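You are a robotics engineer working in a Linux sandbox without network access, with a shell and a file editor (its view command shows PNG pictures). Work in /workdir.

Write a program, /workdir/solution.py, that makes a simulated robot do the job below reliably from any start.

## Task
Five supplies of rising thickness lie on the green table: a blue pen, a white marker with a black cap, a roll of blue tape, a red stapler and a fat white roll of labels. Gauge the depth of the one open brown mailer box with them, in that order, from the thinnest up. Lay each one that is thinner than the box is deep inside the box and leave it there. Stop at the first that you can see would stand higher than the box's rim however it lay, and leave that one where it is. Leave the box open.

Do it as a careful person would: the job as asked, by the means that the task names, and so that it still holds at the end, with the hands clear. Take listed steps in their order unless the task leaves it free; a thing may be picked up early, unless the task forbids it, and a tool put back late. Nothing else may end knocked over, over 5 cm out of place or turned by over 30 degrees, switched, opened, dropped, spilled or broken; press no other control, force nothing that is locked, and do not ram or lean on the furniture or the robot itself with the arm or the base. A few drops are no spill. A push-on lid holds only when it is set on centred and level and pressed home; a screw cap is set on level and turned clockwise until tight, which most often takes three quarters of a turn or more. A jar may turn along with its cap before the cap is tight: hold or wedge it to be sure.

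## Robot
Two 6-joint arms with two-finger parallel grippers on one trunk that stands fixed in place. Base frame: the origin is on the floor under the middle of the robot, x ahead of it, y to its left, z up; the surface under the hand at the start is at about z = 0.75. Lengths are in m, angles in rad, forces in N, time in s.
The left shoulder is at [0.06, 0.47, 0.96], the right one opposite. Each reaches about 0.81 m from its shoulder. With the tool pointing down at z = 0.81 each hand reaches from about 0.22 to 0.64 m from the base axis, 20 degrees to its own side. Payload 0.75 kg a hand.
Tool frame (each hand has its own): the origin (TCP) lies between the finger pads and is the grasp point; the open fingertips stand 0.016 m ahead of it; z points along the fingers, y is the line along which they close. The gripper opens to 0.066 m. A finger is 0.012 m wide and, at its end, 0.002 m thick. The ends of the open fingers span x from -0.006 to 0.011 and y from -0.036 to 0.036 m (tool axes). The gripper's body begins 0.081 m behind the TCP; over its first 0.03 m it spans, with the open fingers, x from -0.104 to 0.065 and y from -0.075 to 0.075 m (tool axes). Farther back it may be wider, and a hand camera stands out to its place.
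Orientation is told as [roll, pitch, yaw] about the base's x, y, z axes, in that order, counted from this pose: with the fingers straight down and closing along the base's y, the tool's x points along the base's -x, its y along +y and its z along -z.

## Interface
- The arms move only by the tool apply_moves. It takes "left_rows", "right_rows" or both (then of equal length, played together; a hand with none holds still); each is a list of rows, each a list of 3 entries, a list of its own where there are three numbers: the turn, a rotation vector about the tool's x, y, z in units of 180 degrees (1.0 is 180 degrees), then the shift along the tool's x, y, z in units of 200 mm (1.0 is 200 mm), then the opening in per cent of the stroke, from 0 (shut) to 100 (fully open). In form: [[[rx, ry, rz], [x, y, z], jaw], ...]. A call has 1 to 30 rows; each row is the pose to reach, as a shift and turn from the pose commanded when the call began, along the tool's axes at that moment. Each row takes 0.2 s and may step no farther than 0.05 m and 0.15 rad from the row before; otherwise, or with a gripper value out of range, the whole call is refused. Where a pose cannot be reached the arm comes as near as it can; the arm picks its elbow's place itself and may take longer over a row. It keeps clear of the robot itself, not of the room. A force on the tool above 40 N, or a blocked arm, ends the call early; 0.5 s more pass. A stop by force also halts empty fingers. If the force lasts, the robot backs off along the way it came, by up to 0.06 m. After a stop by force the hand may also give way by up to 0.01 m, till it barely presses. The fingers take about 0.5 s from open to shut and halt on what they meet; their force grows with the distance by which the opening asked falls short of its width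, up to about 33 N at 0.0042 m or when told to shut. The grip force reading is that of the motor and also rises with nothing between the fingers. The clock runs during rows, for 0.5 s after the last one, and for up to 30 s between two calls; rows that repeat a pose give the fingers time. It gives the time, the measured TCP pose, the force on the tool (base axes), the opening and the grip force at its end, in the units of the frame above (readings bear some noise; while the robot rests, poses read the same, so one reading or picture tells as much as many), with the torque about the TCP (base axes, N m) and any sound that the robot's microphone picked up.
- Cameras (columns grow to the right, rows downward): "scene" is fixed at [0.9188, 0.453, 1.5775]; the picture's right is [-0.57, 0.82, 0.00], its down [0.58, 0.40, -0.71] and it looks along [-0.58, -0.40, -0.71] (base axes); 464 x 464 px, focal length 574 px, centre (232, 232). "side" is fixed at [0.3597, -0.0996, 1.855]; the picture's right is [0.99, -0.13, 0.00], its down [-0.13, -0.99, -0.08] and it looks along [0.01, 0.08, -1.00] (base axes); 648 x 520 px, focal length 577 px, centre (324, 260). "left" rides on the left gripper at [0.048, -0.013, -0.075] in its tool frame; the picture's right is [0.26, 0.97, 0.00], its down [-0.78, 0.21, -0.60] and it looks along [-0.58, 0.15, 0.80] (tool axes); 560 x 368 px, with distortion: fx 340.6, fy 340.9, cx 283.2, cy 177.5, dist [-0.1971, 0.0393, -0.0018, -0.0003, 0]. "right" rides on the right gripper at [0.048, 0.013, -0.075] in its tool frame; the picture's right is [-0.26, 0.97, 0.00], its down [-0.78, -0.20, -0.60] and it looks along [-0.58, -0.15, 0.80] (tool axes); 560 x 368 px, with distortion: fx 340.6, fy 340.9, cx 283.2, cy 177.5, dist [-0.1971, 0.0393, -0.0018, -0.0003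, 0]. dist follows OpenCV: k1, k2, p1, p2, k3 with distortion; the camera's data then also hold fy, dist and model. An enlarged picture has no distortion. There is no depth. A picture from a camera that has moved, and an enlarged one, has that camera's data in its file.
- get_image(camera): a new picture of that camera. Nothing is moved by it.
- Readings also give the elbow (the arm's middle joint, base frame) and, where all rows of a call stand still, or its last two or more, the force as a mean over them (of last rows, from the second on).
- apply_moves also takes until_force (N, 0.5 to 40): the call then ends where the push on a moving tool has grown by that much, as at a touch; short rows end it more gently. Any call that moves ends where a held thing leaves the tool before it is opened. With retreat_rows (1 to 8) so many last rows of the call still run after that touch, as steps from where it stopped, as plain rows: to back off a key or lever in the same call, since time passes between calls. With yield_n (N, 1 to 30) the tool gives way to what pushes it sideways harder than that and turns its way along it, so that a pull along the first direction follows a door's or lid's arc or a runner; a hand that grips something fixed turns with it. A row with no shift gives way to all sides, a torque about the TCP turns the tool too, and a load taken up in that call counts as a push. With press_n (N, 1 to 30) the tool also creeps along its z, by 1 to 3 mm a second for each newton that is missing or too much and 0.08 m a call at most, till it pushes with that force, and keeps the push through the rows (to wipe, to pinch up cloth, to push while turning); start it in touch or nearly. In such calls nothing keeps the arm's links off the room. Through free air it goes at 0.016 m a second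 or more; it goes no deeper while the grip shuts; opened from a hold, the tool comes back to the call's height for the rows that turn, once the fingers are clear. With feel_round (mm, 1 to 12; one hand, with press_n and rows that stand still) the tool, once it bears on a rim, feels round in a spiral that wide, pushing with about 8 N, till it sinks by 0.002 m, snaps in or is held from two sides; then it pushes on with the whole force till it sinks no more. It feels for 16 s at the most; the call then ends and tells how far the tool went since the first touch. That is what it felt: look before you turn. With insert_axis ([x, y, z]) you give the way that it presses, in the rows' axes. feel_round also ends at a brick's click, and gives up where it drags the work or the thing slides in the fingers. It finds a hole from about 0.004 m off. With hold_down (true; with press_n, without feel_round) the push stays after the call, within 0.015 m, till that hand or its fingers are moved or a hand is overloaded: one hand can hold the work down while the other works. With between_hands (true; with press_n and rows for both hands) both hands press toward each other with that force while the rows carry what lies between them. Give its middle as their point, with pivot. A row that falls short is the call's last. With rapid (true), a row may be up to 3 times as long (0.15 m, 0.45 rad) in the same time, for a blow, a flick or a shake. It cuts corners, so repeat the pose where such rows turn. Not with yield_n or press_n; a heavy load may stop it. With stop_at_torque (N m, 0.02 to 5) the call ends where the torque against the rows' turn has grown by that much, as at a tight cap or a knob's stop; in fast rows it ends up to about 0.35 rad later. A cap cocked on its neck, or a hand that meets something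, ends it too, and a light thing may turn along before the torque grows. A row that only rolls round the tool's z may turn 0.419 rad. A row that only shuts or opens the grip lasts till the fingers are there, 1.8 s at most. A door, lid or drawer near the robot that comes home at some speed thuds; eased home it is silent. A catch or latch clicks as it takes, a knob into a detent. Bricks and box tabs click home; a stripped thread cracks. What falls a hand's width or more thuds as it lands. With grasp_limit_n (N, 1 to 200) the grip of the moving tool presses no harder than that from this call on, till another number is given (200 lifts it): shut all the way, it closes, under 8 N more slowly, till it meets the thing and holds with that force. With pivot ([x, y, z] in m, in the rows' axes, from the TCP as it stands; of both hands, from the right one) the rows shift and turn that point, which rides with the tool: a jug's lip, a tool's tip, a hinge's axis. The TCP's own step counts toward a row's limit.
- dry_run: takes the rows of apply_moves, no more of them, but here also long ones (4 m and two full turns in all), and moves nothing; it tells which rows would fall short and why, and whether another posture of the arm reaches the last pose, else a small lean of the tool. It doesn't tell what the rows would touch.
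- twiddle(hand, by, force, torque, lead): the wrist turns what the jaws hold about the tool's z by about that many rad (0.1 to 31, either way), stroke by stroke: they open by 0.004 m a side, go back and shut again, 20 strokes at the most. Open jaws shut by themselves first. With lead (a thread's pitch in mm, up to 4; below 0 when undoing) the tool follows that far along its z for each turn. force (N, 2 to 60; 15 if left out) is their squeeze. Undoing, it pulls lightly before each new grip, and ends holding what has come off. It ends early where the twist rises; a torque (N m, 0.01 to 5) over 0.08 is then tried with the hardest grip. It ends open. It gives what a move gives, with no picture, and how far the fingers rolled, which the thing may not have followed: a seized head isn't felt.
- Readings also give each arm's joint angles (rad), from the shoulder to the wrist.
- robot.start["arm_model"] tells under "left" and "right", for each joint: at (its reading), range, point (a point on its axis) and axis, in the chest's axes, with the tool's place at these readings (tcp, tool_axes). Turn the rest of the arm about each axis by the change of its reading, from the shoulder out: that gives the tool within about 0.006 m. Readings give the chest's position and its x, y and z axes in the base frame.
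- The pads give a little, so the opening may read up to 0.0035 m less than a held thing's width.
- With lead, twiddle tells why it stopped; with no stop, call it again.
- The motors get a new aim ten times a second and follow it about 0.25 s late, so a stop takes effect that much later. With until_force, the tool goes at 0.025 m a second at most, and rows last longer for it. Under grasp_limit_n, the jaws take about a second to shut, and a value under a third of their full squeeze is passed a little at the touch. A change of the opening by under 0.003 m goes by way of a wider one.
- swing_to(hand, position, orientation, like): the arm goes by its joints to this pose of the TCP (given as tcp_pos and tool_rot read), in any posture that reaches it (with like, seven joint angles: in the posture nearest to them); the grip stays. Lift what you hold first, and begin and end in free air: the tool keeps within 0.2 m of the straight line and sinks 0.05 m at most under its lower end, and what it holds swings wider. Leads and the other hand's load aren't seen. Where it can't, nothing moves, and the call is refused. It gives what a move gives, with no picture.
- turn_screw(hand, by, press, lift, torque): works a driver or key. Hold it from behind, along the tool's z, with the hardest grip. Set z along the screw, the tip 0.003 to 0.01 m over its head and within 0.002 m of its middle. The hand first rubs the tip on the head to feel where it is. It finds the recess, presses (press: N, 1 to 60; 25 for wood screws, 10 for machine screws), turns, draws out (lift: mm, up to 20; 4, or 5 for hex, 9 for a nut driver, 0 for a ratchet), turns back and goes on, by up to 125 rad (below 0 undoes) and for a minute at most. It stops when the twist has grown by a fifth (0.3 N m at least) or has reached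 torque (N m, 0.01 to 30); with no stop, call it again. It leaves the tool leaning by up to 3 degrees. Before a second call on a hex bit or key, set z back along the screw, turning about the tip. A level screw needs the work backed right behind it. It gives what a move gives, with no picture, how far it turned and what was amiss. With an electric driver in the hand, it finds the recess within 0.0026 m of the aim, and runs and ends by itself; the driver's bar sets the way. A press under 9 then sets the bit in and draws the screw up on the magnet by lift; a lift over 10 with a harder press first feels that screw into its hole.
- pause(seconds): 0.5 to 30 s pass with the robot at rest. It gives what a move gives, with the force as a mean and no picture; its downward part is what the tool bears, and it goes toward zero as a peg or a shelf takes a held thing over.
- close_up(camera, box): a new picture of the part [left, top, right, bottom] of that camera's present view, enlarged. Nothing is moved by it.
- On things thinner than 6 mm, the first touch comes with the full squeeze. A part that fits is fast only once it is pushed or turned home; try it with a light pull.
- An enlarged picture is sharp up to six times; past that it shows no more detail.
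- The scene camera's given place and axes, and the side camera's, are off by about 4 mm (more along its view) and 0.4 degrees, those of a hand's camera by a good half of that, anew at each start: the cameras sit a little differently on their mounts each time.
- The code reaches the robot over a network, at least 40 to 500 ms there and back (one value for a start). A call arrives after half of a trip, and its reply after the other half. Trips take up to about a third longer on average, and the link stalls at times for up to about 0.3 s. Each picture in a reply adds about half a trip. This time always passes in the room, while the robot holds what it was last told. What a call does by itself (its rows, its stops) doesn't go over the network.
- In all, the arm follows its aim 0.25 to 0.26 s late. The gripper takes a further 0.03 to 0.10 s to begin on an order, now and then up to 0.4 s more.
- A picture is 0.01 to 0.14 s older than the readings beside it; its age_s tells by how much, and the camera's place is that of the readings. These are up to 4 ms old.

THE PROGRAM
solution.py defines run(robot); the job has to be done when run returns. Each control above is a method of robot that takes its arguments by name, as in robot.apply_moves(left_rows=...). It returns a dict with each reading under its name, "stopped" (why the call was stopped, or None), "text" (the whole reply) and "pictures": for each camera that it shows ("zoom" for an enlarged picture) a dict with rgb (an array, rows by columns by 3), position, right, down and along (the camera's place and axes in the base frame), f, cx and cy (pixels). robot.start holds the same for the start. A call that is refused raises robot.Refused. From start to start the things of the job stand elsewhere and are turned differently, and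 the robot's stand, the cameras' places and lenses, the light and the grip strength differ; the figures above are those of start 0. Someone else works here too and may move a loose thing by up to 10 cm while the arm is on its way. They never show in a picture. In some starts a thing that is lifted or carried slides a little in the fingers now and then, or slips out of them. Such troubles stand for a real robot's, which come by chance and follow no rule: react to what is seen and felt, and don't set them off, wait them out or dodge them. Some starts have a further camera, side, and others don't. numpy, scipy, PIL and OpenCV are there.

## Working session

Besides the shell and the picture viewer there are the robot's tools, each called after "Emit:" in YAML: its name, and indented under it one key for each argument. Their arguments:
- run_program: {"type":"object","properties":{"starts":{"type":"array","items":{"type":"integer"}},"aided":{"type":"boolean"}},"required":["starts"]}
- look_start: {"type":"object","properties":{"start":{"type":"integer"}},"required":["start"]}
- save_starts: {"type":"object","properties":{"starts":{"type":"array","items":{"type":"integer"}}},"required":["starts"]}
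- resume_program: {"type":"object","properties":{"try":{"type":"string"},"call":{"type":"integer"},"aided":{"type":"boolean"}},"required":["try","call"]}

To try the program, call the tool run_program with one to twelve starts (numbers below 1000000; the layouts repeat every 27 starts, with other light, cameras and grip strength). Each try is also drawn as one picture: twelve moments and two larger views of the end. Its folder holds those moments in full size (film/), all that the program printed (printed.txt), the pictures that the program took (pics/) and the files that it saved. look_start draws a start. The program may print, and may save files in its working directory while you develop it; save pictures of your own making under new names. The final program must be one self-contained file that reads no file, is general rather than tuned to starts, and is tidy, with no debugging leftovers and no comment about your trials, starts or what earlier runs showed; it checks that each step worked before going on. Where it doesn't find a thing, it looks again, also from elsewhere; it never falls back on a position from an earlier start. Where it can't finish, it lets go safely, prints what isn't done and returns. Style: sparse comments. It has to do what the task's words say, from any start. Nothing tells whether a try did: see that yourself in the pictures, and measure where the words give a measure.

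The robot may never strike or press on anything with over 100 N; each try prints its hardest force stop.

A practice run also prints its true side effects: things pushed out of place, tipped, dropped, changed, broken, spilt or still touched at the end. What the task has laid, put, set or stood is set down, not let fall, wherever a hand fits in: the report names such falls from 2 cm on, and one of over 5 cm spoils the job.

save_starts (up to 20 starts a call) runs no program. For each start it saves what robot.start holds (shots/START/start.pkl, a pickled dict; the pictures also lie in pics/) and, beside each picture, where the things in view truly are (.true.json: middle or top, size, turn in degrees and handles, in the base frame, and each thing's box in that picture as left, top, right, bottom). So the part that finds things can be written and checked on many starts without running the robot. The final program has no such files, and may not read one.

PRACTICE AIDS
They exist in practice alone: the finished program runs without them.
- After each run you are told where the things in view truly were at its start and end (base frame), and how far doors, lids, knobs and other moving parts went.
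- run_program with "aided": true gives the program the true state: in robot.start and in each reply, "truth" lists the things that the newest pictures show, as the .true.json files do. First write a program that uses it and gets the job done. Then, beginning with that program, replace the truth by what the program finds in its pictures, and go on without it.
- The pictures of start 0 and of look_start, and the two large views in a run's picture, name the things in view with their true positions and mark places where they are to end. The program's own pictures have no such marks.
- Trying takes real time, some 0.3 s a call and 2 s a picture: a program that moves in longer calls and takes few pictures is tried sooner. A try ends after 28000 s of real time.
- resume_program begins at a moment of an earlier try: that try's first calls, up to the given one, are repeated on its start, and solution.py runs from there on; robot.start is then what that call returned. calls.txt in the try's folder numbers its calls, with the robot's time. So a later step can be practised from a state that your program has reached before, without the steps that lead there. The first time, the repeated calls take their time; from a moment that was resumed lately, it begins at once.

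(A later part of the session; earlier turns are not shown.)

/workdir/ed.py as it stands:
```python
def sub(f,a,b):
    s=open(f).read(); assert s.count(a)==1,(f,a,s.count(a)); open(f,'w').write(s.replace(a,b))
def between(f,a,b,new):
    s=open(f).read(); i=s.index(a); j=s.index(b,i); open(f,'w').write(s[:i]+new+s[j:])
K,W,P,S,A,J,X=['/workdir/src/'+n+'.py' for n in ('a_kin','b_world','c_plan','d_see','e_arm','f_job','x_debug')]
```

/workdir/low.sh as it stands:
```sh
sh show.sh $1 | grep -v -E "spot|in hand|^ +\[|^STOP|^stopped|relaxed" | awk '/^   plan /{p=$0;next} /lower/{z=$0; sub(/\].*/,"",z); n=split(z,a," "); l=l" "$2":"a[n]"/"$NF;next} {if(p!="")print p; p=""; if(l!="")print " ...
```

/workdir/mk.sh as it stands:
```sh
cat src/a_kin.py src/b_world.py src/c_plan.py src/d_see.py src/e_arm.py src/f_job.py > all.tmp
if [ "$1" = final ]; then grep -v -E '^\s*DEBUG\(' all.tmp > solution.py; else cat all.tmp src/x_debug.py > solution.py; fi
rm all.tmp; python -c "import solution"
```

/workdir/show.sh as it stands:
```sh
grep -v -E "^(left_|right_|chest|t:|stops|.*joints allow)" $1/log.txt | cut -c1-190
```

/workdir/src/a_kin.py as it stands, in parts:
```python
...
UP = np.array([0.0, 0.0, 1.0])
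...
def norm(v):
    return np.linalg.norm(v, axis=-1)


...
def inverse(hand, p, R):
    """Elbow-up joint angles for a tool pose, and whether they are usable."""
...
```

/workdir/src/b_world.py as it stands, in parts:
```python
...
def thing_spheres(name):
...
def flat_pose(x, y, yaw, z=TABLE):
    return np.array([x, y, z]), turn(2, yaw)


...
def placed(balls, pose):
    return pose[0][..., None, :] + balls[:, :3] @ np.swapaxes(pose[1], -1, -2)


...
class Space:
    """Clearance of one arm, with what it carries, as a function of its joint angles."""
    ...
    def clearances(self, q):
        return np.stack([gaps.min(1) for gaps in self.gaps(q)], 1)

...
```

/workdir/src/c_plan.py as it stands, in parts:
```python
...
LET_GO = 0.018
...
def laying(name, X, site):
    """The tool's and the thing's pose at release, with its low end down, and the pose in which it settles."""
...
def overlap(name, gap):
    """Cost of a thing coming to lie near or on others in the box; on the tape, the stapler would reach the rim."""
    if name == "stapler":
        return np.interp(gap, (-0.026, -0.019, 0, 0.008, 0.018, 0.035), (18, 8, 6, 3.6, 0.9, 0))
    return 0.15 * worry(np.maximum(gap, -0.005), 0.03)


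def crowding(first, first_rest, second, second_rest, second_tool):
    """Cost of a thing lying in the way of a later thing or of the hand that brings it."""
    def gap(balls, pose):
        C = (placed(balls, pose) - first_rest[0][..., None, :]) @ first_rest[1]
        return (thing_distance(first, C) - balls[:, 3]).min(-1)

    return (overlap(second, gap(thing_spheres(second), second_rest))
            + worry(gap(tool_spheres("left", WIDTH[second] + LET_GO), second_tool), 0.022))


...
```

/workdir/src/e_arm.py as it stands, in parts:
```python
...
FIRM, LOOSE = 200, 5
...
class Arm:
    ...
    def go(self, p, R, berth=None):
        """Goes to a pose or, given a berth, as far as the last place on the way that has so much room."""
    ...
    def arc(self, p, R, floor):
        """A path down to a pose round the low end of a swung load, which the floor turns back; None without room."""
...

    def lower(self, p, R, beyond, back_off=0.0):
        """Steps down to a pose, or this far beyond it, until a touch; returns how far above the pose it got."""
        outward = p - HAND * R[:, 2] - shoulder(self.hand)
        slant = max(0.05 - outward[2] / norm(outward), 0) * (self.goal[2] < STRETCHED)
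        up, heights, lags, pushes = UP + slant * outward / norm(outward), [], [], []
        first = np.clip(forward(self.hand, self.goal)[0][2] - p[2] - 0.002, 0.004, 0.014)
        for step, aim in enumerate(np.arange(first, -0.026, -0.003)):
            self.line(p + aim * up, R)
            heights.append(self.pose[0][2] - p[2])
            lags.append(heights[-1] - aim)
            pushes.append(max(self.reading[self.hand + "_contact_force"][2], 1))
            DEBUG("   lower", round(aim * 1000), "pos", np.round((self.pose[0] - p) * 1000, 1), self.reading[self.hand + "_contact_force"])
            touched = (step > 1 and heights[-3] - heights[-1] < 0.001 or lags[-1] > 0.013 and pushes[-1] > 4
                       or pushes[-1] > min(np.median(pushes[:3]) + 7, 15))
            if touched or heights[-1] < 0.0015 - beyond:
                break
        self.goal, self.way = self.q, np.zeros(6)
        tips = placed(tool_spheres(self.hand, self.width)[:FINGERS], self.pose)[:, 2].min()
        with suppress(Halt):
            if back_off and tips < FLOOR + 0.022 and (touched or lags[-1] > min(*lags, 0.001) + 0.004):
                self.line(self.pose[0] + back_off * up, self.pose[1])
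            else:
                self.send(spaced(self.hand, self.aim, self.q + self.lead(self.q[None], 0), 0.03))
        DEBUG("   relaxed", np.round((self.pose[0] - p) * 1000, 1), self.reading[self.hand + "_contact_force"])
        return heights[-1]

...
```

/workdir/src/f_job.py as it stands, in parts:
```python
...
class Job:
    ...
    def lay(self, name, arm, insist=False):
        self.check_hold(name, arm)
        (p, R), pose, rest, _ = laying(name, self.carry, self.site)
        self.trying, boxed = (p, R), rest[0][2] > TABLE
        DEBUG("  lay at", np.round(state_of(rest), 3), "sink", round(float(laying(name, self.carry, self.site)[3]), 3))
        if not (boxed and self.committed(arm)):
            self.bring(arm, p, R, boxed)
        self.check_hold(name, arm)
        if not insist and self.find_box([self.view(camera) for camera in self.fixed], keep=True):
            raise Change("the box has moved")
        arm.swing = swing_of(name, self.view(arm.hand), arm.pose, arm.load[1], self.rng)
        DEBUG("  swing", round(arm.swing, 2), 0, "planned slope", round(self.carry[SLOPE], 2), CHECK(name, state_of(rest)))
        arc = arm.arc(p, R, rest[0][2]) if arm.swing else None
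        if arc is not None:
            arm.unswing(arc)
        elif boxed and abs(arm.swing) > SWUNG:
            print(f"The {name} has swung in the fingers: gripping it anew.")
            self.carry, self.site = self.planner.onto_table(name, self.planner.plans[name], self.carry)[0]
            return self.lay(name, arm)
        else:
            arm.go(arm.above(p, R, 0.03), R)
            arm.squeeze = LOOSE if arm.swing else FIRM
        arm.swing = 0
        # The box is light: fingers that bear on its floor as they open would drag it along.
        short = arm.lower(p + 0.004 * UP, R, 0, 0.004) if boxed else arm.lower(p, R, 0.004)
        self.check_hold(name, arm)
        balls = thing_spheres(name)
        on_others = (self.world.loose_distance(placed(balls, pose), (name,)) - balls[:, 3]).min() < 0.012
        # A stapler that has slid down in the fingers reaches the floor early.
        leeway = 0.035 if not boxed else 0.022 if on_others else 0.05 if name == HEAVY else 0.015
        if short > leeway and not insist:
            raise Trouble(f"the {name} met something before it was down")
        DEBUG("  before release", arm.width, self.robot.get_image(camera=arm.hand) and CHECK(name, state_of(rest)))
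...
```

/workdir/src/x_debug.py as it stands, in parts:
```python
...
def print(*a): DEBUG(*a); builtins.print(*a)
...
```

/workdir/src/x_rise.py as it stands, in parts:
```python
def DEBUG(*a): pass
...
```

View /workdir/v/c2.png

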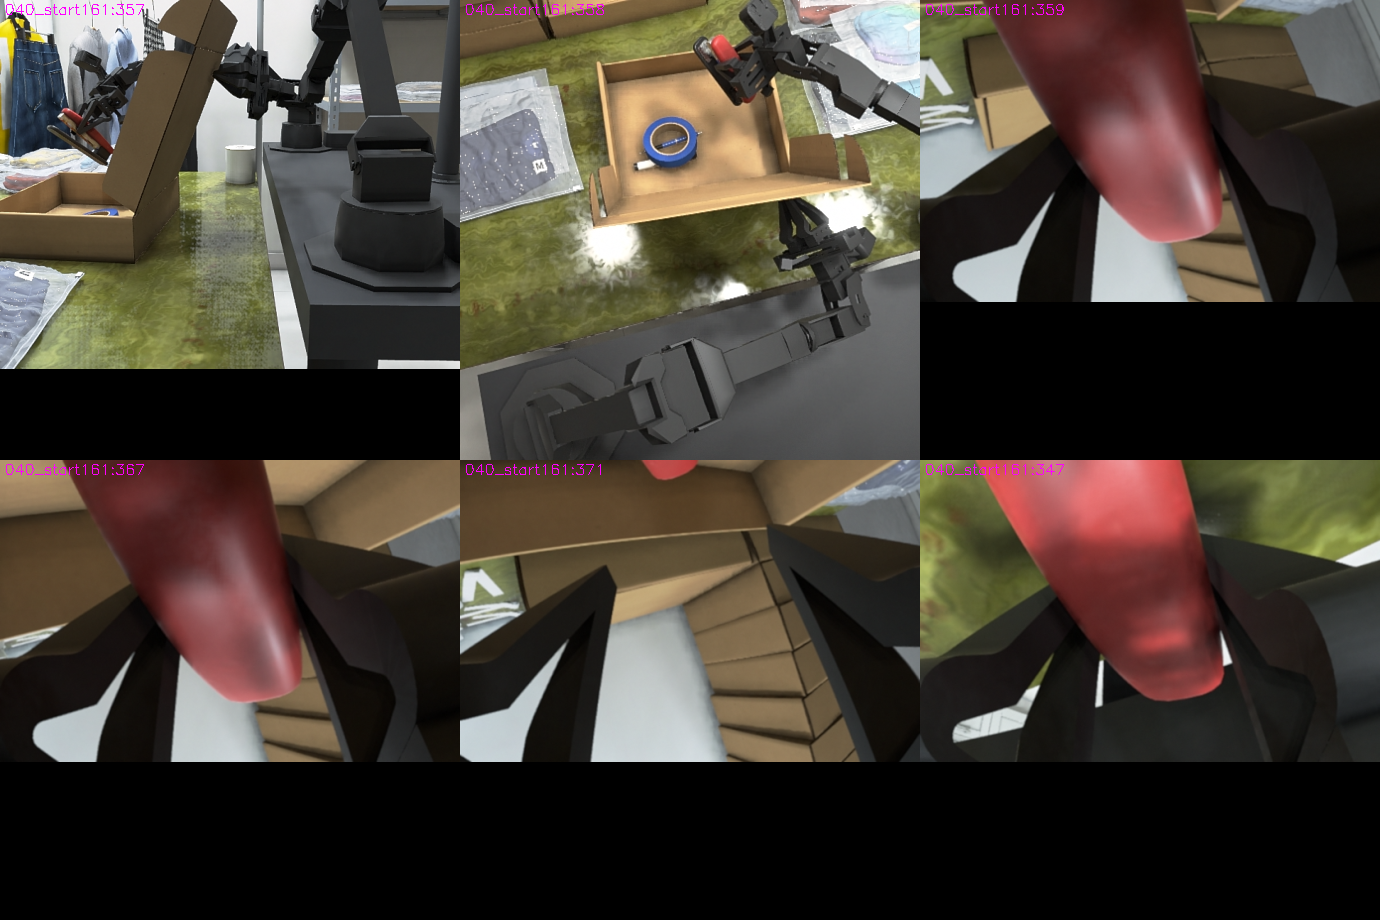

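```bash
cd /workdir && cat t_rel.py; for r in 033 034 035 039; do python t_rel.py $r | tail -1 | cut -c1-330; done; grep -B12 -A1 "before release" runs/040_start144/log.txt | grep -E "lower|before|swing|lay at" | sed -n '1,16p' | cut -c1-130
```

```text
import glob,re,sys
H={'pen':.005,'marker':.009,'tape':.0125,'stapler':.016}
rows=[]
for d in sorted(sum([glob.glob(f'runs/{a}*/log.txt') for a in sys.argv[1:]],[])):
    name=None; z=0
    for l in open(d):
        if l.startswith('====='): name=l.split()[1]
        m=re.search(r'lay at \[(.*)\] sink (\S+)',l)
        if m: z=float(m[1].split()[-1]); sink=float(m[2])
        m=re.search(r'before release.*z \[(\S+), (\S+)\]',l)
        if m and z>0.751:
            a,b=float(m[1]),float(m[2]); rows.append((round(1000*((a+b)/2-0.753-H[name])),round(1000*(a-0.753)),round(sink*1000),name,d[5:-8]))
rows.sort(reverse=True)
print('drop gap planned')
for r in rows:
    if r[0]>=17: print(*r,end=' | ')
import numpy as np
print(len(rows), 'gap mean/sd/max',np.mean([r[1] for r in rows]),np.std([r[1] for r in rows]),max(r[1] for r in rows))
53 19 37 pen 033_start90 | 47 8 37 marker 033_start106 | 46 2 29 tape 033_start101 | 45 8 37 pen 033_start101 | 41 7 37 stapler 033_start90 | 40 0 36 stapler 033_start84 | 39 -2 36 marker 033_start101 | 35 10 19 tape 033_start107 | 35 -3 35 tape 033_start84 | 34 -4 36 pen 033_start83 | 33 10 29 tape 033_start90 | 33 4 23 stapler
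33 2 27 pen 034_start82 | 27 5 17 tape 034_start85 | 26 -10 27 tape 034_start82 | 23 3 14 marker 034_start85 | 20 -7 16 tape 034_start89 | 19 7 12 stapler 034_start86 | 24 gap mean/sd/max 0.4166666666666667 5.098338509314143 10
44 15 29 tape 035_start128 | 41 2 36 marker 035_start128 | 39 -2 32 tape 035_start125 | 37 -2 37 pen 035_start128 | 37 -3 37 stapler 035_start111 | 36 2 28 tape 035_start117 | 35 8 22 stapler 035_start134 | 35 4 21 tape 035_start134 | 33 -2 37 stapler 035_start117 | 30 -4 37 marker 035_start117 | 29 8 14 pen 035_start134 | 29 0 
44 7 27 tape 039_start157 | 39 3 35 marker 039_start157 | 33 9 22 marker 039_start153 | 25 17 8 stapler 039_start153 | 25 9 18 pen 039_start157 | 25 4 21 tape 039_start153 | 23 -2 24 tape 039_start154 | 22 4 13 stapler 039_start157 | 22 4 11 stapler 039_start154 | 20 11 9 marker 039_start124 | 20 11 6 pen 039_start151 | 19 -6 14
  swing -0.0 0 planned slope 0.69 | err [13.  7.] 1 tilt 54 z [0.86, 0.934]
   lower 14 pos [-3.2 -0.1  5. ] [-20.9, -9.5, 5.9]
   lower 11 pos [-3.1  0.5  2.8] [-20.0, -9.4, 5.4]
   lower 8 pos [-2.7  0.7 -0. ] [-16.5, -7.4, 5.0]
  before release 0.0103 | err [11.  8.] 3 tilt 58 z [0.775, 0.852]
  swing 0.0 0 planned slope 0.0 | err [3. 5.] 3 tilt 6 z [0.846, 0.878]
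   lower 14 pos [-1.7  0.3 12.8] [-8.6, -19.7, 4.0]
   lower 11 pos [-1.4  0.8 10.1] [-7.5, -18.7, 4.4]
   lower 8 pos [-1.8  2.   6.5] [-10.3, -22.8, 3.8]
   lower 5 pos [-2.1  2.   5.4] [-9.2, -19.0, 6.8]
   lower 2 pos [-1.8  2.7  4.2] [-1.4, -4.0, 6.0]
   lower -1 pos [-1.3  3.3  2.4] [0.5, -1.0, 6.1]
   lower -4 pos [-1.   4.1 -0.1] [0.6, 0.1, 8.0]
   lower -7 pos [-0.8  4.8 -0.3] [-0.4, -2.2, 11.2]
  before release 0.0156 | err [2. 4.] 4 tilt 2 z [0.75, 0.769]
  swing 0.0 0 planned slope 0.64 | err [ 17. -12.] 3 tilt 30 z [0.839, 0.92]
```

```bash
cd /workdir && cat > t_end.py <<'E'
from lib import *
rows=[]
for run in sorted(sum([glob.glob(f'runs/{a}_*') for a in sys.argv[1:]],[])):
    F=sorted(glob.glob(run+'/r*.pkl'))
    if len(F)<20: continue
    A=pickle.load(open(F[-1],'rb'))['all']; s,t=A['stapler'],A['masking tape']
    pose=flat_pose(*s['centre'][:2],math.radians(s['yaw'])); b=thing_spheres('stapler')
    g=(norm(placed(b,pose)[:,:2]-t['centre'][:2])-.056-.019).min()
    rows.append((round(g*1000),int(run.split('start')[1])%27,s['tilt'],s['foot_top_z'][1]))
rows.sort(); print(len(rows)); print(rows[:22]); print([r for r in rows if r[2]>2])
E
python t_end.py 033 034 035 038 039 040
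```

```text
44
[(-23, 16, 118, 0.819), (-21, 17, 11, 0.814), (4, 20, 0, 0.785), (10, 19, 0, 0.785), (11, 17, 0, 0.785), (15, 23, 0, 0.785), (16, 20, 0, 0.785), (18, 9, 0, 0.785), (18, 17, 0, 0.785), (18, 20, 0, 0.785), (19, 25, 0, 0.785), (22, 0, 0, 0.785), (24, 16, 0, 0.785), (25, 3, 0, 0.785), (25, 5, 0, 0.785), (25, 10, 0, 0.785), (25, 25, 0, 0.785), (27, 14, 0, 0.785), (28, 2, 0, 0.785), (29, 4, 0, 0.785), (30, 3, 0, 0.785), (30, 16, 0, 0.785)]
[(-23, 16, 118, 0.819), (-21, 17, 11, 0.814)]
```

```bash
cd /workdir && python - <<'E'
from ed import *
sub(P,'''    return (overlap(second, gap(thing_spheres(second), second_rest))
''','''    return (overlap(second, gap(thing_spheres(second), second_rest) - 0.01 * (first == "tape"))
''')
sub(A,'''    def lower(self, p, R, beyond, back_off=0.0):
''','''    def room_below(self, p, R):
        """How much lower than a pose the hand itself could go."""
        depths = np.arange(5) * 0.004
        q, ok = inverse(self.hand, p - np.outer(depths, UP), np.tile(R, (5, 1, 1)))
        room = Space(self.world, self.hand, self.width + LET_GO).clearances(q)[:, :2].min(1)
        return depths[np.logical_and.accumulate(ok & (room > min(room[0] - 0.003, 0.018)))].max(initial=0)

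    def lower(self, p, R, beyond, back_off=0.0):
''')
sub(J,'''        (p, R), pose, rest, _ = laying(name, self.carry, self.site)
''','''        (p, R), pose, rest, sink = laying(name, self.carry, self.site)
''')
sub(J,'''        arc = arm.arc(p, R, rest[0][2]) if arm.swing else None
''','''        arc = arm.arc(p, R, rest[0][2]) if arm.swing else None
        # A thing held at a steep slope is let down further, so that it rests on its low end.
        beyond = arm.room_below(p, R) if sink > 0.022 else 0
        DEBUG("  beyond", beyond)
''')
sub(J,'''            arm.squeeze = LOOSE if arm.swing else FIRM
''','''            arm.squeeze = LOOSE if arm.swing or beyond > 0.005 else FIRM
''')
sub(J,'''arm.lower(p + 0.004 * UP, R, 0, 0.004) if boxed''','''arm.lower(p + 0.004 * UP, R, beyond, 0.004) if boxed''')
E
sh mk.sh; grep -n "left the tool" src/e_arm.py
```

```text
114:                kind = Change if "left the tool" in str(stopped) else Halt if friction else Trouble
```

Emit:
run_program:
  starts: [188,171,165,179,187,153]
  aided: true

```text
start 188: the program ran to its end; ended at 676 s after 250 calls; force stops 0; side effects: none; picture: runs/041_start188/film.png
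truly, at the start (base frame, m): pen middle [0.258, 0.266, 0.755], turned 157.0 degrees; mailer box top [0.55, 0.107, 0.753], turned 87.0 degrees; marker pen middle [0.302, 0.056, 0.759], turned -18.0 degrees; masking tape middle [0.276, 0.488, 0.762], turned 116.0 degrees; stapler middle [0.297, -0.16, 0.766], turned -15.0 degrees; dust flap middle [0.384, 0.283, 0.981], turned to 0.0 degrees (shut 0.0, open 60.0); mailer box lid middle [0.343, 0.118, 0.97], turned to 112.2 degrees (shut 0.0, open 112.0); label roll middle [0.253, -0.35, 0.803], turned -90.0 degrees; front flap middle [0.275, 0.121, 1.148], turned to 90.0 degrees (shut 0.0, open 90.0); bagged light blue top middle [0.579, -0.372, 0.798], turned -88.0 degrees; bagged rainbow top middle [0.635, -0.412, 0.815], turned -93.0 degrees; bagged grey top middle [0.579, -0.341, 0.783], turned -91.0 degrees; bagged black top middle [0.607, -0.334, 0.764], turned -92.0 degrees; bagged navy top middle [0.617, 0.527, 0.782], turned -88.0 degrees; mailer box middle [0.549, 0.107, 0.792], turned 87.0 degrees; stapler arm middle [0.298, -0.16, 0.791], turned to -0.0 degrees (shut 0.0, open 9.0)
truly, at the end (base frame, m): pen middle [0.659, 0.175, 0.757], turned -88.0 degrees; mailer box top [0.55, 0.107, 0.753], turned 87.0 degrees; marker pen middle [0.531, 0.03, 0.762], turned -100.0 degrees; masking tape middle [0.502, 0.156, 0.765], turned 59.0 degrees; stapler middle [0.602, 0.048, 0.769], turned 68.0 degrees; front flap middle [0.277, 0.121, 1.149], turned to 90.3 degrees (shut 0.0, open 90.0); label roll middle [0.253, -0.35, 0.803], turned -90.0 degrees; mailer box lid middle [0.344, 0.118, 0.971], turned to 111.8 degrees (shut 0.0, open 112.0); dust flap middle [0.385, 0.284, 0.981], turned to 2.1 degrees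 (shut 0.0, open 60.0); dust flap middle [0.367, -0.052, 0.981], turned to 2.1 degrees (shut 0.0, open 60.0)
truly, parts that move: dust flap turns from 0 (shut) to 60 (open) degrees: 0 at the start, 0 to 0 on the way, 0 at the end; mailer box lid turns from 0 (shut) to 112 (open) degrees: 112.2 at the start, 111 to 112.3 on the way, 111.8 at the end; front flap turns from 0 (shut) to 90 (open) degrees: 90 at the start, 90 to 90.4 on the way, 90.3 at the end; stapler arm turns from 0 (shut) to 9 (open) degrees: -0 at the start, -0 to 0.4 on the way, -0 at the end; dust flap turns from 0 (shut) to 60 (open) degrees: 0 at the start, 0 to 0 on the way, 0 at the end; dust flap turns from 0 (shut) to 60 (open) degrees: 0 at the start, 0 to 0 on the way, 0 at the end; front flap turns from 0 (shut) to 90 (open) degrees: 0 at the start, 0 to 0 on the way, 0 at the end; mailer box lid turns from 0 (shut) to 112 (open) degrees: 112.2 at the start, 111 to 112.3 on the way, 111 at the end
The box is 80 mm deep: it takes the pen, marker, tape, stapler.
Trying again: the pen is not where it was seen.
Done.

start 171: the simulator could not run this start; take another

start 165: the program ran to its end; ended at 649 s after 243 calls; force stops 9, the hardest at 40 N; side effects: none; picture: runs/041_start165/film.png
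truly, at the start (base frame, m): pen middle [0.329, 0.115, 0.755], turned -45.0 degrees; mailer box top [0.67, -0.006, 0.753], turned 89.0 degrees; marker pen middle [0.408, -0.096, 0.759], turned 179.0 degrees; masking tape middle [0.37, 0.3, 0.762], turned 113.0 degrees; stapler middle [0.304, -0.224, 0.766], turned -15.0 degrees; front flap middle [0.395, 0.0, 1.148], turned to 90.0 degrees (shut 0.0, open 90.0); stapler arm middle [0.305, -0.224, 0.791], turned to -0.0 degrees (shut 0.0, open 9.0); dust flap middle [0.498, 0.165, 0.981], turned to 0.0 degrees (shut 0.0, open 60.0); dust flap middle [0.491, -0.169, 0.981], turned to 0.0 degrees (shut 0.0, open 60.0); mailer box lid middle [0.463, -0.001, 0.97], turned to 112.2 degrees (shut 0.0, open 112.0); label roll middle [0.37, -0.369, 0.803], turned -90.0 degrees
truly, at the end (base frame, m): pen middle [0.628, 0.067, 0.758], turned -175.0 degrees; mailer box top [0.669, -0.007, 0.753], turned 89.0 degrees; marker pen middle [0.605, -0.078, 0.762], turned -133.0 degrees; masking tape middle [0.665, 0.05, 0.772], turned -143.0 degrees; stapler middle [0.695, -0.064, 0.769], turned 46.0 degrees; label roll middle [0.37, -0.369, 0.803], turned -90.0 degrees; front flap middle [0.388, 0.0, 1.146], turned to 90.1 degrees (shut 0.0, open 90.0); dust flap middle [0.487, -0.171, 0.98], turned to 0.9 degrees (shut 0.0, open 60.0); dust flap middle [0.495, 0.165, 0.98], turned to 1.0 degrees (shut 0.0, open 60.0); mailer box lid middle [0.459, -0.002, 0.969], turned to 113.2 degrees (shut 0.0, open 112.0)
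truly, parts that move: front flap turns from 0 (shut) to 90 (open) degrees: 90 at the start, 0 to 90.1 on the way, 90.1 at the end; stapler arm turns from 0 (shut) to 9 (open) degrees: -0 at the start, -0 to 0.4 on the way, -0 at the end; dust flap turns from 0 (shut) to 60 (open) degrees: 0 at the start, 0 to 0 on the way, 0 at the end; dust flap turns from 0 (shut) to 60 (open) degrees: 0 at the start, 0 to 0 on the way, 0 at the end; mailer box lid turns from 0 (shut) to 112 (open) degrees: 112.2 at the start, 112.2 to 113.2 on the way, 113.2 at the end; dust flap turns from 0 (shut) to 60 (open) degrees: 0 at the start, 0 to 0.8 on the way, 0.8 at the end; front flap turns from 0 (shut) to 90 (open) degrees: 0 at the start, 0 to 0 on the way, 0 at the end; front flap turns from 0 (shut) to 90 (open) degrees: 0 at the start, 0 to 0 on the way, 0 at the end
The box is 80 mm deep: it takes the pen, marker, tape, stapler.
Trying again: the left arm halted (stopped in row 9 (left hand): the force on the tool passed its limit at 40 N (the readings are from after the stop); the commanded pose is now the measured one).
Done.

start 179: the program ran to its end; ended at 776 s after 325 calls; force stops 0; side effects: none; picture: runs/041_start179/film.png
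truly, at the start (base frame, m): pen middle [0.383, 0.106, 0.755], turned -101.0 degrees; mailer box top [0.648, 0.047, 0.753], turned 89.0 degrees; marker pen middle [0.225, -0.128, 0.759], turned -115.0 degrees; masking tape middle [0.341, 0.32, 0.762], turned -142.0 degrees; stapler middle [0.341, -0.263, 0.766], turned 124.0 degrees; front flap middle [0.373, 0.05, 1.148], turned to 90.0 degrees (shut 0.0, open 90.0); mailer box lid middle [0.441, 0.05, 0.97], turned to 112.2 degrees (shut 0.0, open 112.0); dust flap middle [0.475, 0.216, 0.981], turned to 0.0 degrees (shut 0.0, open 60.0); dust flap middle [0.471, -0.118, 0.981], turned to 0.0 degrees (shut 0.0, open 60.0); stapler arm middle [0.34, -0.262, 0.791], turned to -0.0 degrees (shut 0.0, open 9.0); mailer box middle [0.647, 0.047, 0.792], turned 89.0 degrees
truly, at the end (base frame, m): pen middle [0.587, 0.097, 0.759], turned -67.0 degrees; mailer box top [0.648, 0.047, 0.753], turned 89.0 degrees; marker pen middle [0.717, 0.135, 0.762], turned -61.0 degrees; masking tape middle [0.643, -0.043, 0.765], turned -66.0 degrees; stapler middle [0.66, 0.087, 0.769], turned -61.0 degrees; front flap middle [0.377, 0.05, 1.15], turned to 90.6 degrees (shut 0.0, open 90.0); label roll middle [0.315, -0.45, 0.803], turned -90.0 degrees; mailer box lid middle [0.442, 0.05, 0.971], turned to 111.4 degrees (shut 0.0, open 112.0); dust flap middle [0.476, 0.218, 0.981], turned to 3.3 degrees (shut 0.0, open 60.0); dust flap middle [0.473, -0.12, 0.981], turned to 3.3 degrees (shut 0.0, open 60.0)
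truly, parts that move: front flap turns from 0 (shut) to 90 (open) degrees: 90 at the start, 90 to 90.6 on the way, 90.6 at the end; mailer box lid turns from 0 (shut) to 112 (open) degrees: 112.2 at the start, 111.4 to 112.2 on the way, 111.4 at the end; dust flap turns from 0 (shut) to 60 (open) degrees: 0 at the start, 0 to 2.1 on the way, 2.1 at the end; dust flap turns from 0 (shut) to 60 (open) degrees: 0 at the start, 0 to 0 on the way, 0 at the end; stapler arm turns from 0 (shut) to 9 (open) degrees: -0 at the start, -0 to 4.1 on the way, -0 at the end; front flap turns from 0 (shut) to 90 (open) degrees: 90 at the start, 90 to 90.1 on the way, 90.1 at the end; front flap turns from 0 (shut) to 90 (open) degrees: 0 at the start, 0 to 0 on the way, 0 at the end; front flap turns from 0 (shut) to 90 (open) degrees: 0 at the start, 0 to 0 on the way, 0 at the end
The box is 79 mm deep: it takes the pen, marker, tape, stapler.
Done.

start 187: the program ran to its end; ended at 846 s after 332 calls; force stops 0; side effects: none; picture: runs/041_start187/film.png
truly, at the start (base frame, m): pen middle [0.352, 0.035, 0.755], turned -11.0 degrees; mailer box top [0.633, -0.034, 0.753], turned 101.0 degrees; marker pen middle [0.23, -0.057, 0.759], turned -79.0 degrees; masking tape middle [0.398, 0.296, 0.762], turned 122.0 degrees; stapler middle [0.326, -0.363, 0.766], turned 31.0 degrees; dust flap middle [0.429, 0.096, 0.981], turned to -1.6 degrees (shut 0.0, open 60.0); front flap middle [0.362, -0.087, 1.148], turned to 90.0 degrees (shut 0.0, open 90.0); mailer box lid middle [0.429, -0.074, 0.97], turned to 112.3 degrees (shut 0.0, open 112.0); dust flap middle [0.492, -0.232, 0.981], turned to 0.1 degrees (shut 0.0, open 60.0); stapler arm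 middle [0.327, -0.362, 0.791], turned to -0.0 degrees (shut 0.0, open 9.0); mailer box middle [0.632, -0.034, 0.792], turned 101.0 degrees; bagged navy top middle [0.617, 0.427, 0.782], turned -88.0 degrees; label roll middle [0.32, -0.488, 0.803], turned -90.0 degrees; bagged checked shirt middle [0.672, 0.441, 0.763], turned -89.0 degrees
truly, at the end (base frame, m): pen middle [0.587, 0.007, 0.758], turned -56.0 degrees; mailer box top [0.633, -0.034, 0.753], turned 101.0 degrees; marker pen middle [0.549, -0.007, 0.762], turned -49.0 degrees; masking tape middle [0.614, -0.138, 0.765], turned 119.0 degrees; stapler middle [0.649, 0.026, 0.769], turned -59.0 degrees; front flap middle [0.361, -0.087, 1.148], turned to 90.4 degrees (shut 0.0, open 90.0); dust flap middle [0.428, 0.097, 0.981], turned to 0.3 degrees (shut 0.0, open 60.0); mailer box lid middle [0.429, -0.074, 0.97], turned to 112.4 degrees (shut 0.0, open 112.0); label roll middle [0.32, -0.488, 0.803], turned -90.0 degrees; dust flap middle [0.492, -0.233, 0.981], turned to 2.0 degrees (shut 0.0, open 60.0)
truly, parts that move: dust flap turns from 0 (shut) to 60 (open) degrees: -1.6 at the start, -1.7 to 0.3 on the way, 0.3 at the end; front flap turns from 0 (shut) to 90 (open) degrees: 90 at the start, 90 to 90.4 on the way, 90.4 at the end; mailer box lid turns from 0 (shut) to 112 (open) degrees: 112.3 at the start, 112.3 to 112.5 on the way, 112.4 at the end; dust flap turns from 0 (shut) to 60 (open) degrees: 0.1 at the start, 0.1 to 2 on the way, 2 at the end; stapler arm turns from 0 (shut) to 9 (open) degrees: -0 at the start, -0 to 2.1 on the way, -0 at the end; front flap turns from 0 (shut) to 90 (open) degrees: 0 at the start, 0 to 0 on the way, 0 at the end; front flap turns from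 0 (shut) to 90 (open) degrees: 90 at the start, 90 to 90.4 on the way, 90.4 at the end; front flap turns from 0 (shut) to 90 (open) degrees: 0 at the start, 0 to 0 on the way, 0 at the end
The box is 80 mm deep: it takes the pen, marker, tape, stapler.
Done.

start 153: the program ran to its end; ended at 430 s after 200 calls; force stops 0; side effects: none; picture: runs/041_start153/film.png
truly, at the start (base frame, m): pen middle [0.332, 0.007, 0.755], turned -73.0 degrees; mailer box top [0.714, -0.131, 0.753], turned 5.0 degrees; marker pen middle [0.338, -0.217, 0.759], turned 130.0 degrees; masking tape middle [0.369, 0.293, 0.762], turned 74.0 degrees; stapler middle [0.413, -0.337, 0.766], turned 160.0 degrees; dust flap middle [0.533, 0.03, 0.981], turned to 0.0 degrees (shut 0.0, open 60.0); stapler arm middle [0.412, -0.337, 0.791], turned to -0.0 degrees (shut 0.0, open 9.0); mailer box lid middle [0.697, 0.076, 0.97], turned to 112.2 degrees (shut 0.0, open 112.0); label roll middle [0.351, -0.55, 0.803], turned -90.0 degrees; front flap middle [0.691, 0.143, 1.148], turned to 90.0 degrees (shut 0.0, open 90.0)
truly, at the end (base frame, m): pen middle [0.652, -0.219, 0.758], turned -178.0 degrees; mailer box top [0.714, -0.131, 0.753], turned 5.0 degrees; marker pen middle [0.635, -0.045, 0.762], turned -176.0 degrees; masking tape middle [0.656, -0.064, 0.779], turned -87.0 degrees; stapler middle [0.641, -0.165, 0.769], turned -180.0 degrees
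truly, parts that move: dust flap turns from 0 (shut) to 60 (open) degrees: 0 at the start, 0 to 0.6 on the way, 0.6 at the end; stapler arm turns from 0 (shut) to 9 (open) degrees: -0 at the start, -0 to 0.4 on the way, -0 at the end; mailer box lid turns from 0 (shut) to 112 (open) degrees: 112.2 at the start, 112.2 to 113.2 on the way, 113.2 at the end; front flap turns from 0 (shut) to 90 (open) degrees: 90 at the start, 0 to 90 on the way, 0 at the end; dust flap turns from 0 (shut) to 60 (open) degrees: 0 at the start, 0 to 0.3 on the way, 0.3 at the end; dust flap turns from 0 (shut) to 60 (open) degrees: 0 at the start, 0 to 0.4 on the way, 0.4 at the end; front flap turns from 0 (shut) to 90 (open) degrees: 90 at the start, 90 to 90 on the way, 90 at the end; front flap turns from 0 (shut) to 90 (open) degrees: 0 at the start, 0 to 0 on the way, 0 at the end
The box is 80 mm deep: it takes the pen, marker, tape, stapler.
Trying again: the tape is not where it was seen.
Done.
```

```bash
cd /workdir; python t_rel.py 041 | tail -1; for d in runs/041_*; do [ -f $d/log.txt ] && grep -E "beyond|lay at" $d/log.txt | paste - - | awk '{ if ($(NF-2)>0.022) printf "%s/%s ", $(NF-2), $NF}' && echo $d; done; sh low.sh runs/041_start165 | grep -B8 -A12 "Trying again" | cut -c1-160
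```

```text
41 0 29 tape 041_start165 | 40 -2 37 stapler 041_start188 | 39 3 37 pen 041_start165 | 39 -1 30 tape 041_start187 | 36 12 20 pen 041_start188 | 34 8 36 stapler 041_start165 | 34 -1 37 stapler 041_start179 | 34 -2 36 marker 041_start187 | 34 -3 37 pen 041_start187 | 32 5 26 stapler 041_start187 | 32 -4 37 marker 041_start179 | 27 -1 23 tape 041_start179 | 27 -1 14 tape 041_start188 | 27 -5 35 pen 041_start179 | 24 5 16 marker 041_start188 | 24 -3 37 marker 041_start165 | 21 5 8 tape 041_start153 | 20 gap mean/sd/max 1.2 4.935585071701226 12
runs/041_start153
0.037/0.0 0.037/0.004 0.029/0.0 0.036/0.008 runs/041_start165
0.035/0.004 0.037/0.0 0.023/0.004 0.037/0.0 runs/041_start179
0.037/0.004 0.036/0.004 0.03/0.0 0.026/0.0 runs/041_start187
0.037/0.004 runs/041_start188
  before release 0.0088 | err [17.  6. -3 tilt 31 z [0.756, 0.838
  follow pen [-1.  -1.5 -3.   0.4 0.28 0.29 | err [9. 3. -6 tilt 0 z [0.753, 0.763
===== marker
go left room [   6.   77.   43. 1012. ends [ 6. 96. len 1191 s e [-0.24  2.14
   TEXT 47 stopped in row 5 (left hand): the force on the tool passed its limit at 40 N (the readings are from after the stop); the commanded pose is now the me
   TEXT 49 stopped in row 3 (left hand): the force on the tool passed its limit at 40 N (the readings are from after the stop); the commanded pose is now the me
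   TEXT 51 stopped in row 16 (left hand): the force on the tool passed its limit at 40 N (the readings are from after the stop); the commanded pose is now the m
   TEXT 53 stopped in row 9 (left hand): the force on the tool passed its limit at 40 N (the readings are from after the stop); the commanded pose is now the me
Trying again: the left arm halted (stopped in row 9 (left hand): the force on the tool passed its limit at 40 N (the readings are from after the stop); the comm
go left room [  36.  177.   52. 1012. ends [42. 96. len 1068 s e [-0.24  2.14
   TEXT 55 stopped in row 15 (left hand): the force on the tool passed its limit at 40 N (the readings are from after the stop); the commanded pose is now the m
go right room [  49.  167.  103. 1012. ends [ 49. 100. len 681 s e [-0.24  2.14
box [ 0.672 -0.014 [ 88.8 112.2 0.0793 0.64 False | err [ 2. -8. -0.2 lid 112.2
   plan marker [-0.638  1.     0.494  0.    -0.044  0.154  0.     0.095 -0.092  0.041  2.494  0.656 -0.345 10.8
   relay marker [-0.118  0.    -0.705  0.     0.003  0.411  0.     0.    -0.044 -0.044 -1.615  0.     0.    0.08
go right room [  51.   41.   89. 1012. ends [99. 51. len 600 s e [0.57 1.67
  follow marker [-7.  -9.5 -4.4  4.1 0.62 0.65 | err [ -3. -12. -5 tilt 0 z [0.75, 0.768
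   lower 14:14.6/5.2 11:12.2/5.6 8:9.6/5.4 5:6./6.3 2:3.3/6.2 -1:0.2/6.1 -4:-3.2/6.1
  width 0.0157 short -3.2
  lay at [ 0.317 -0.014 -1.615  0.75  sink 0.0
go right room [36. 38. 72. 65. ends [48. 54. len 546 s e [0.46 1.64
```

```bash
cd /workdir && python - <<'E'
from ed import *
sub(A,'min(room[0] - 0.003, 0.018)','min(room[0] - 0.005, 0.014)')
E
sh mk.sh
```

```text
(no output)
```

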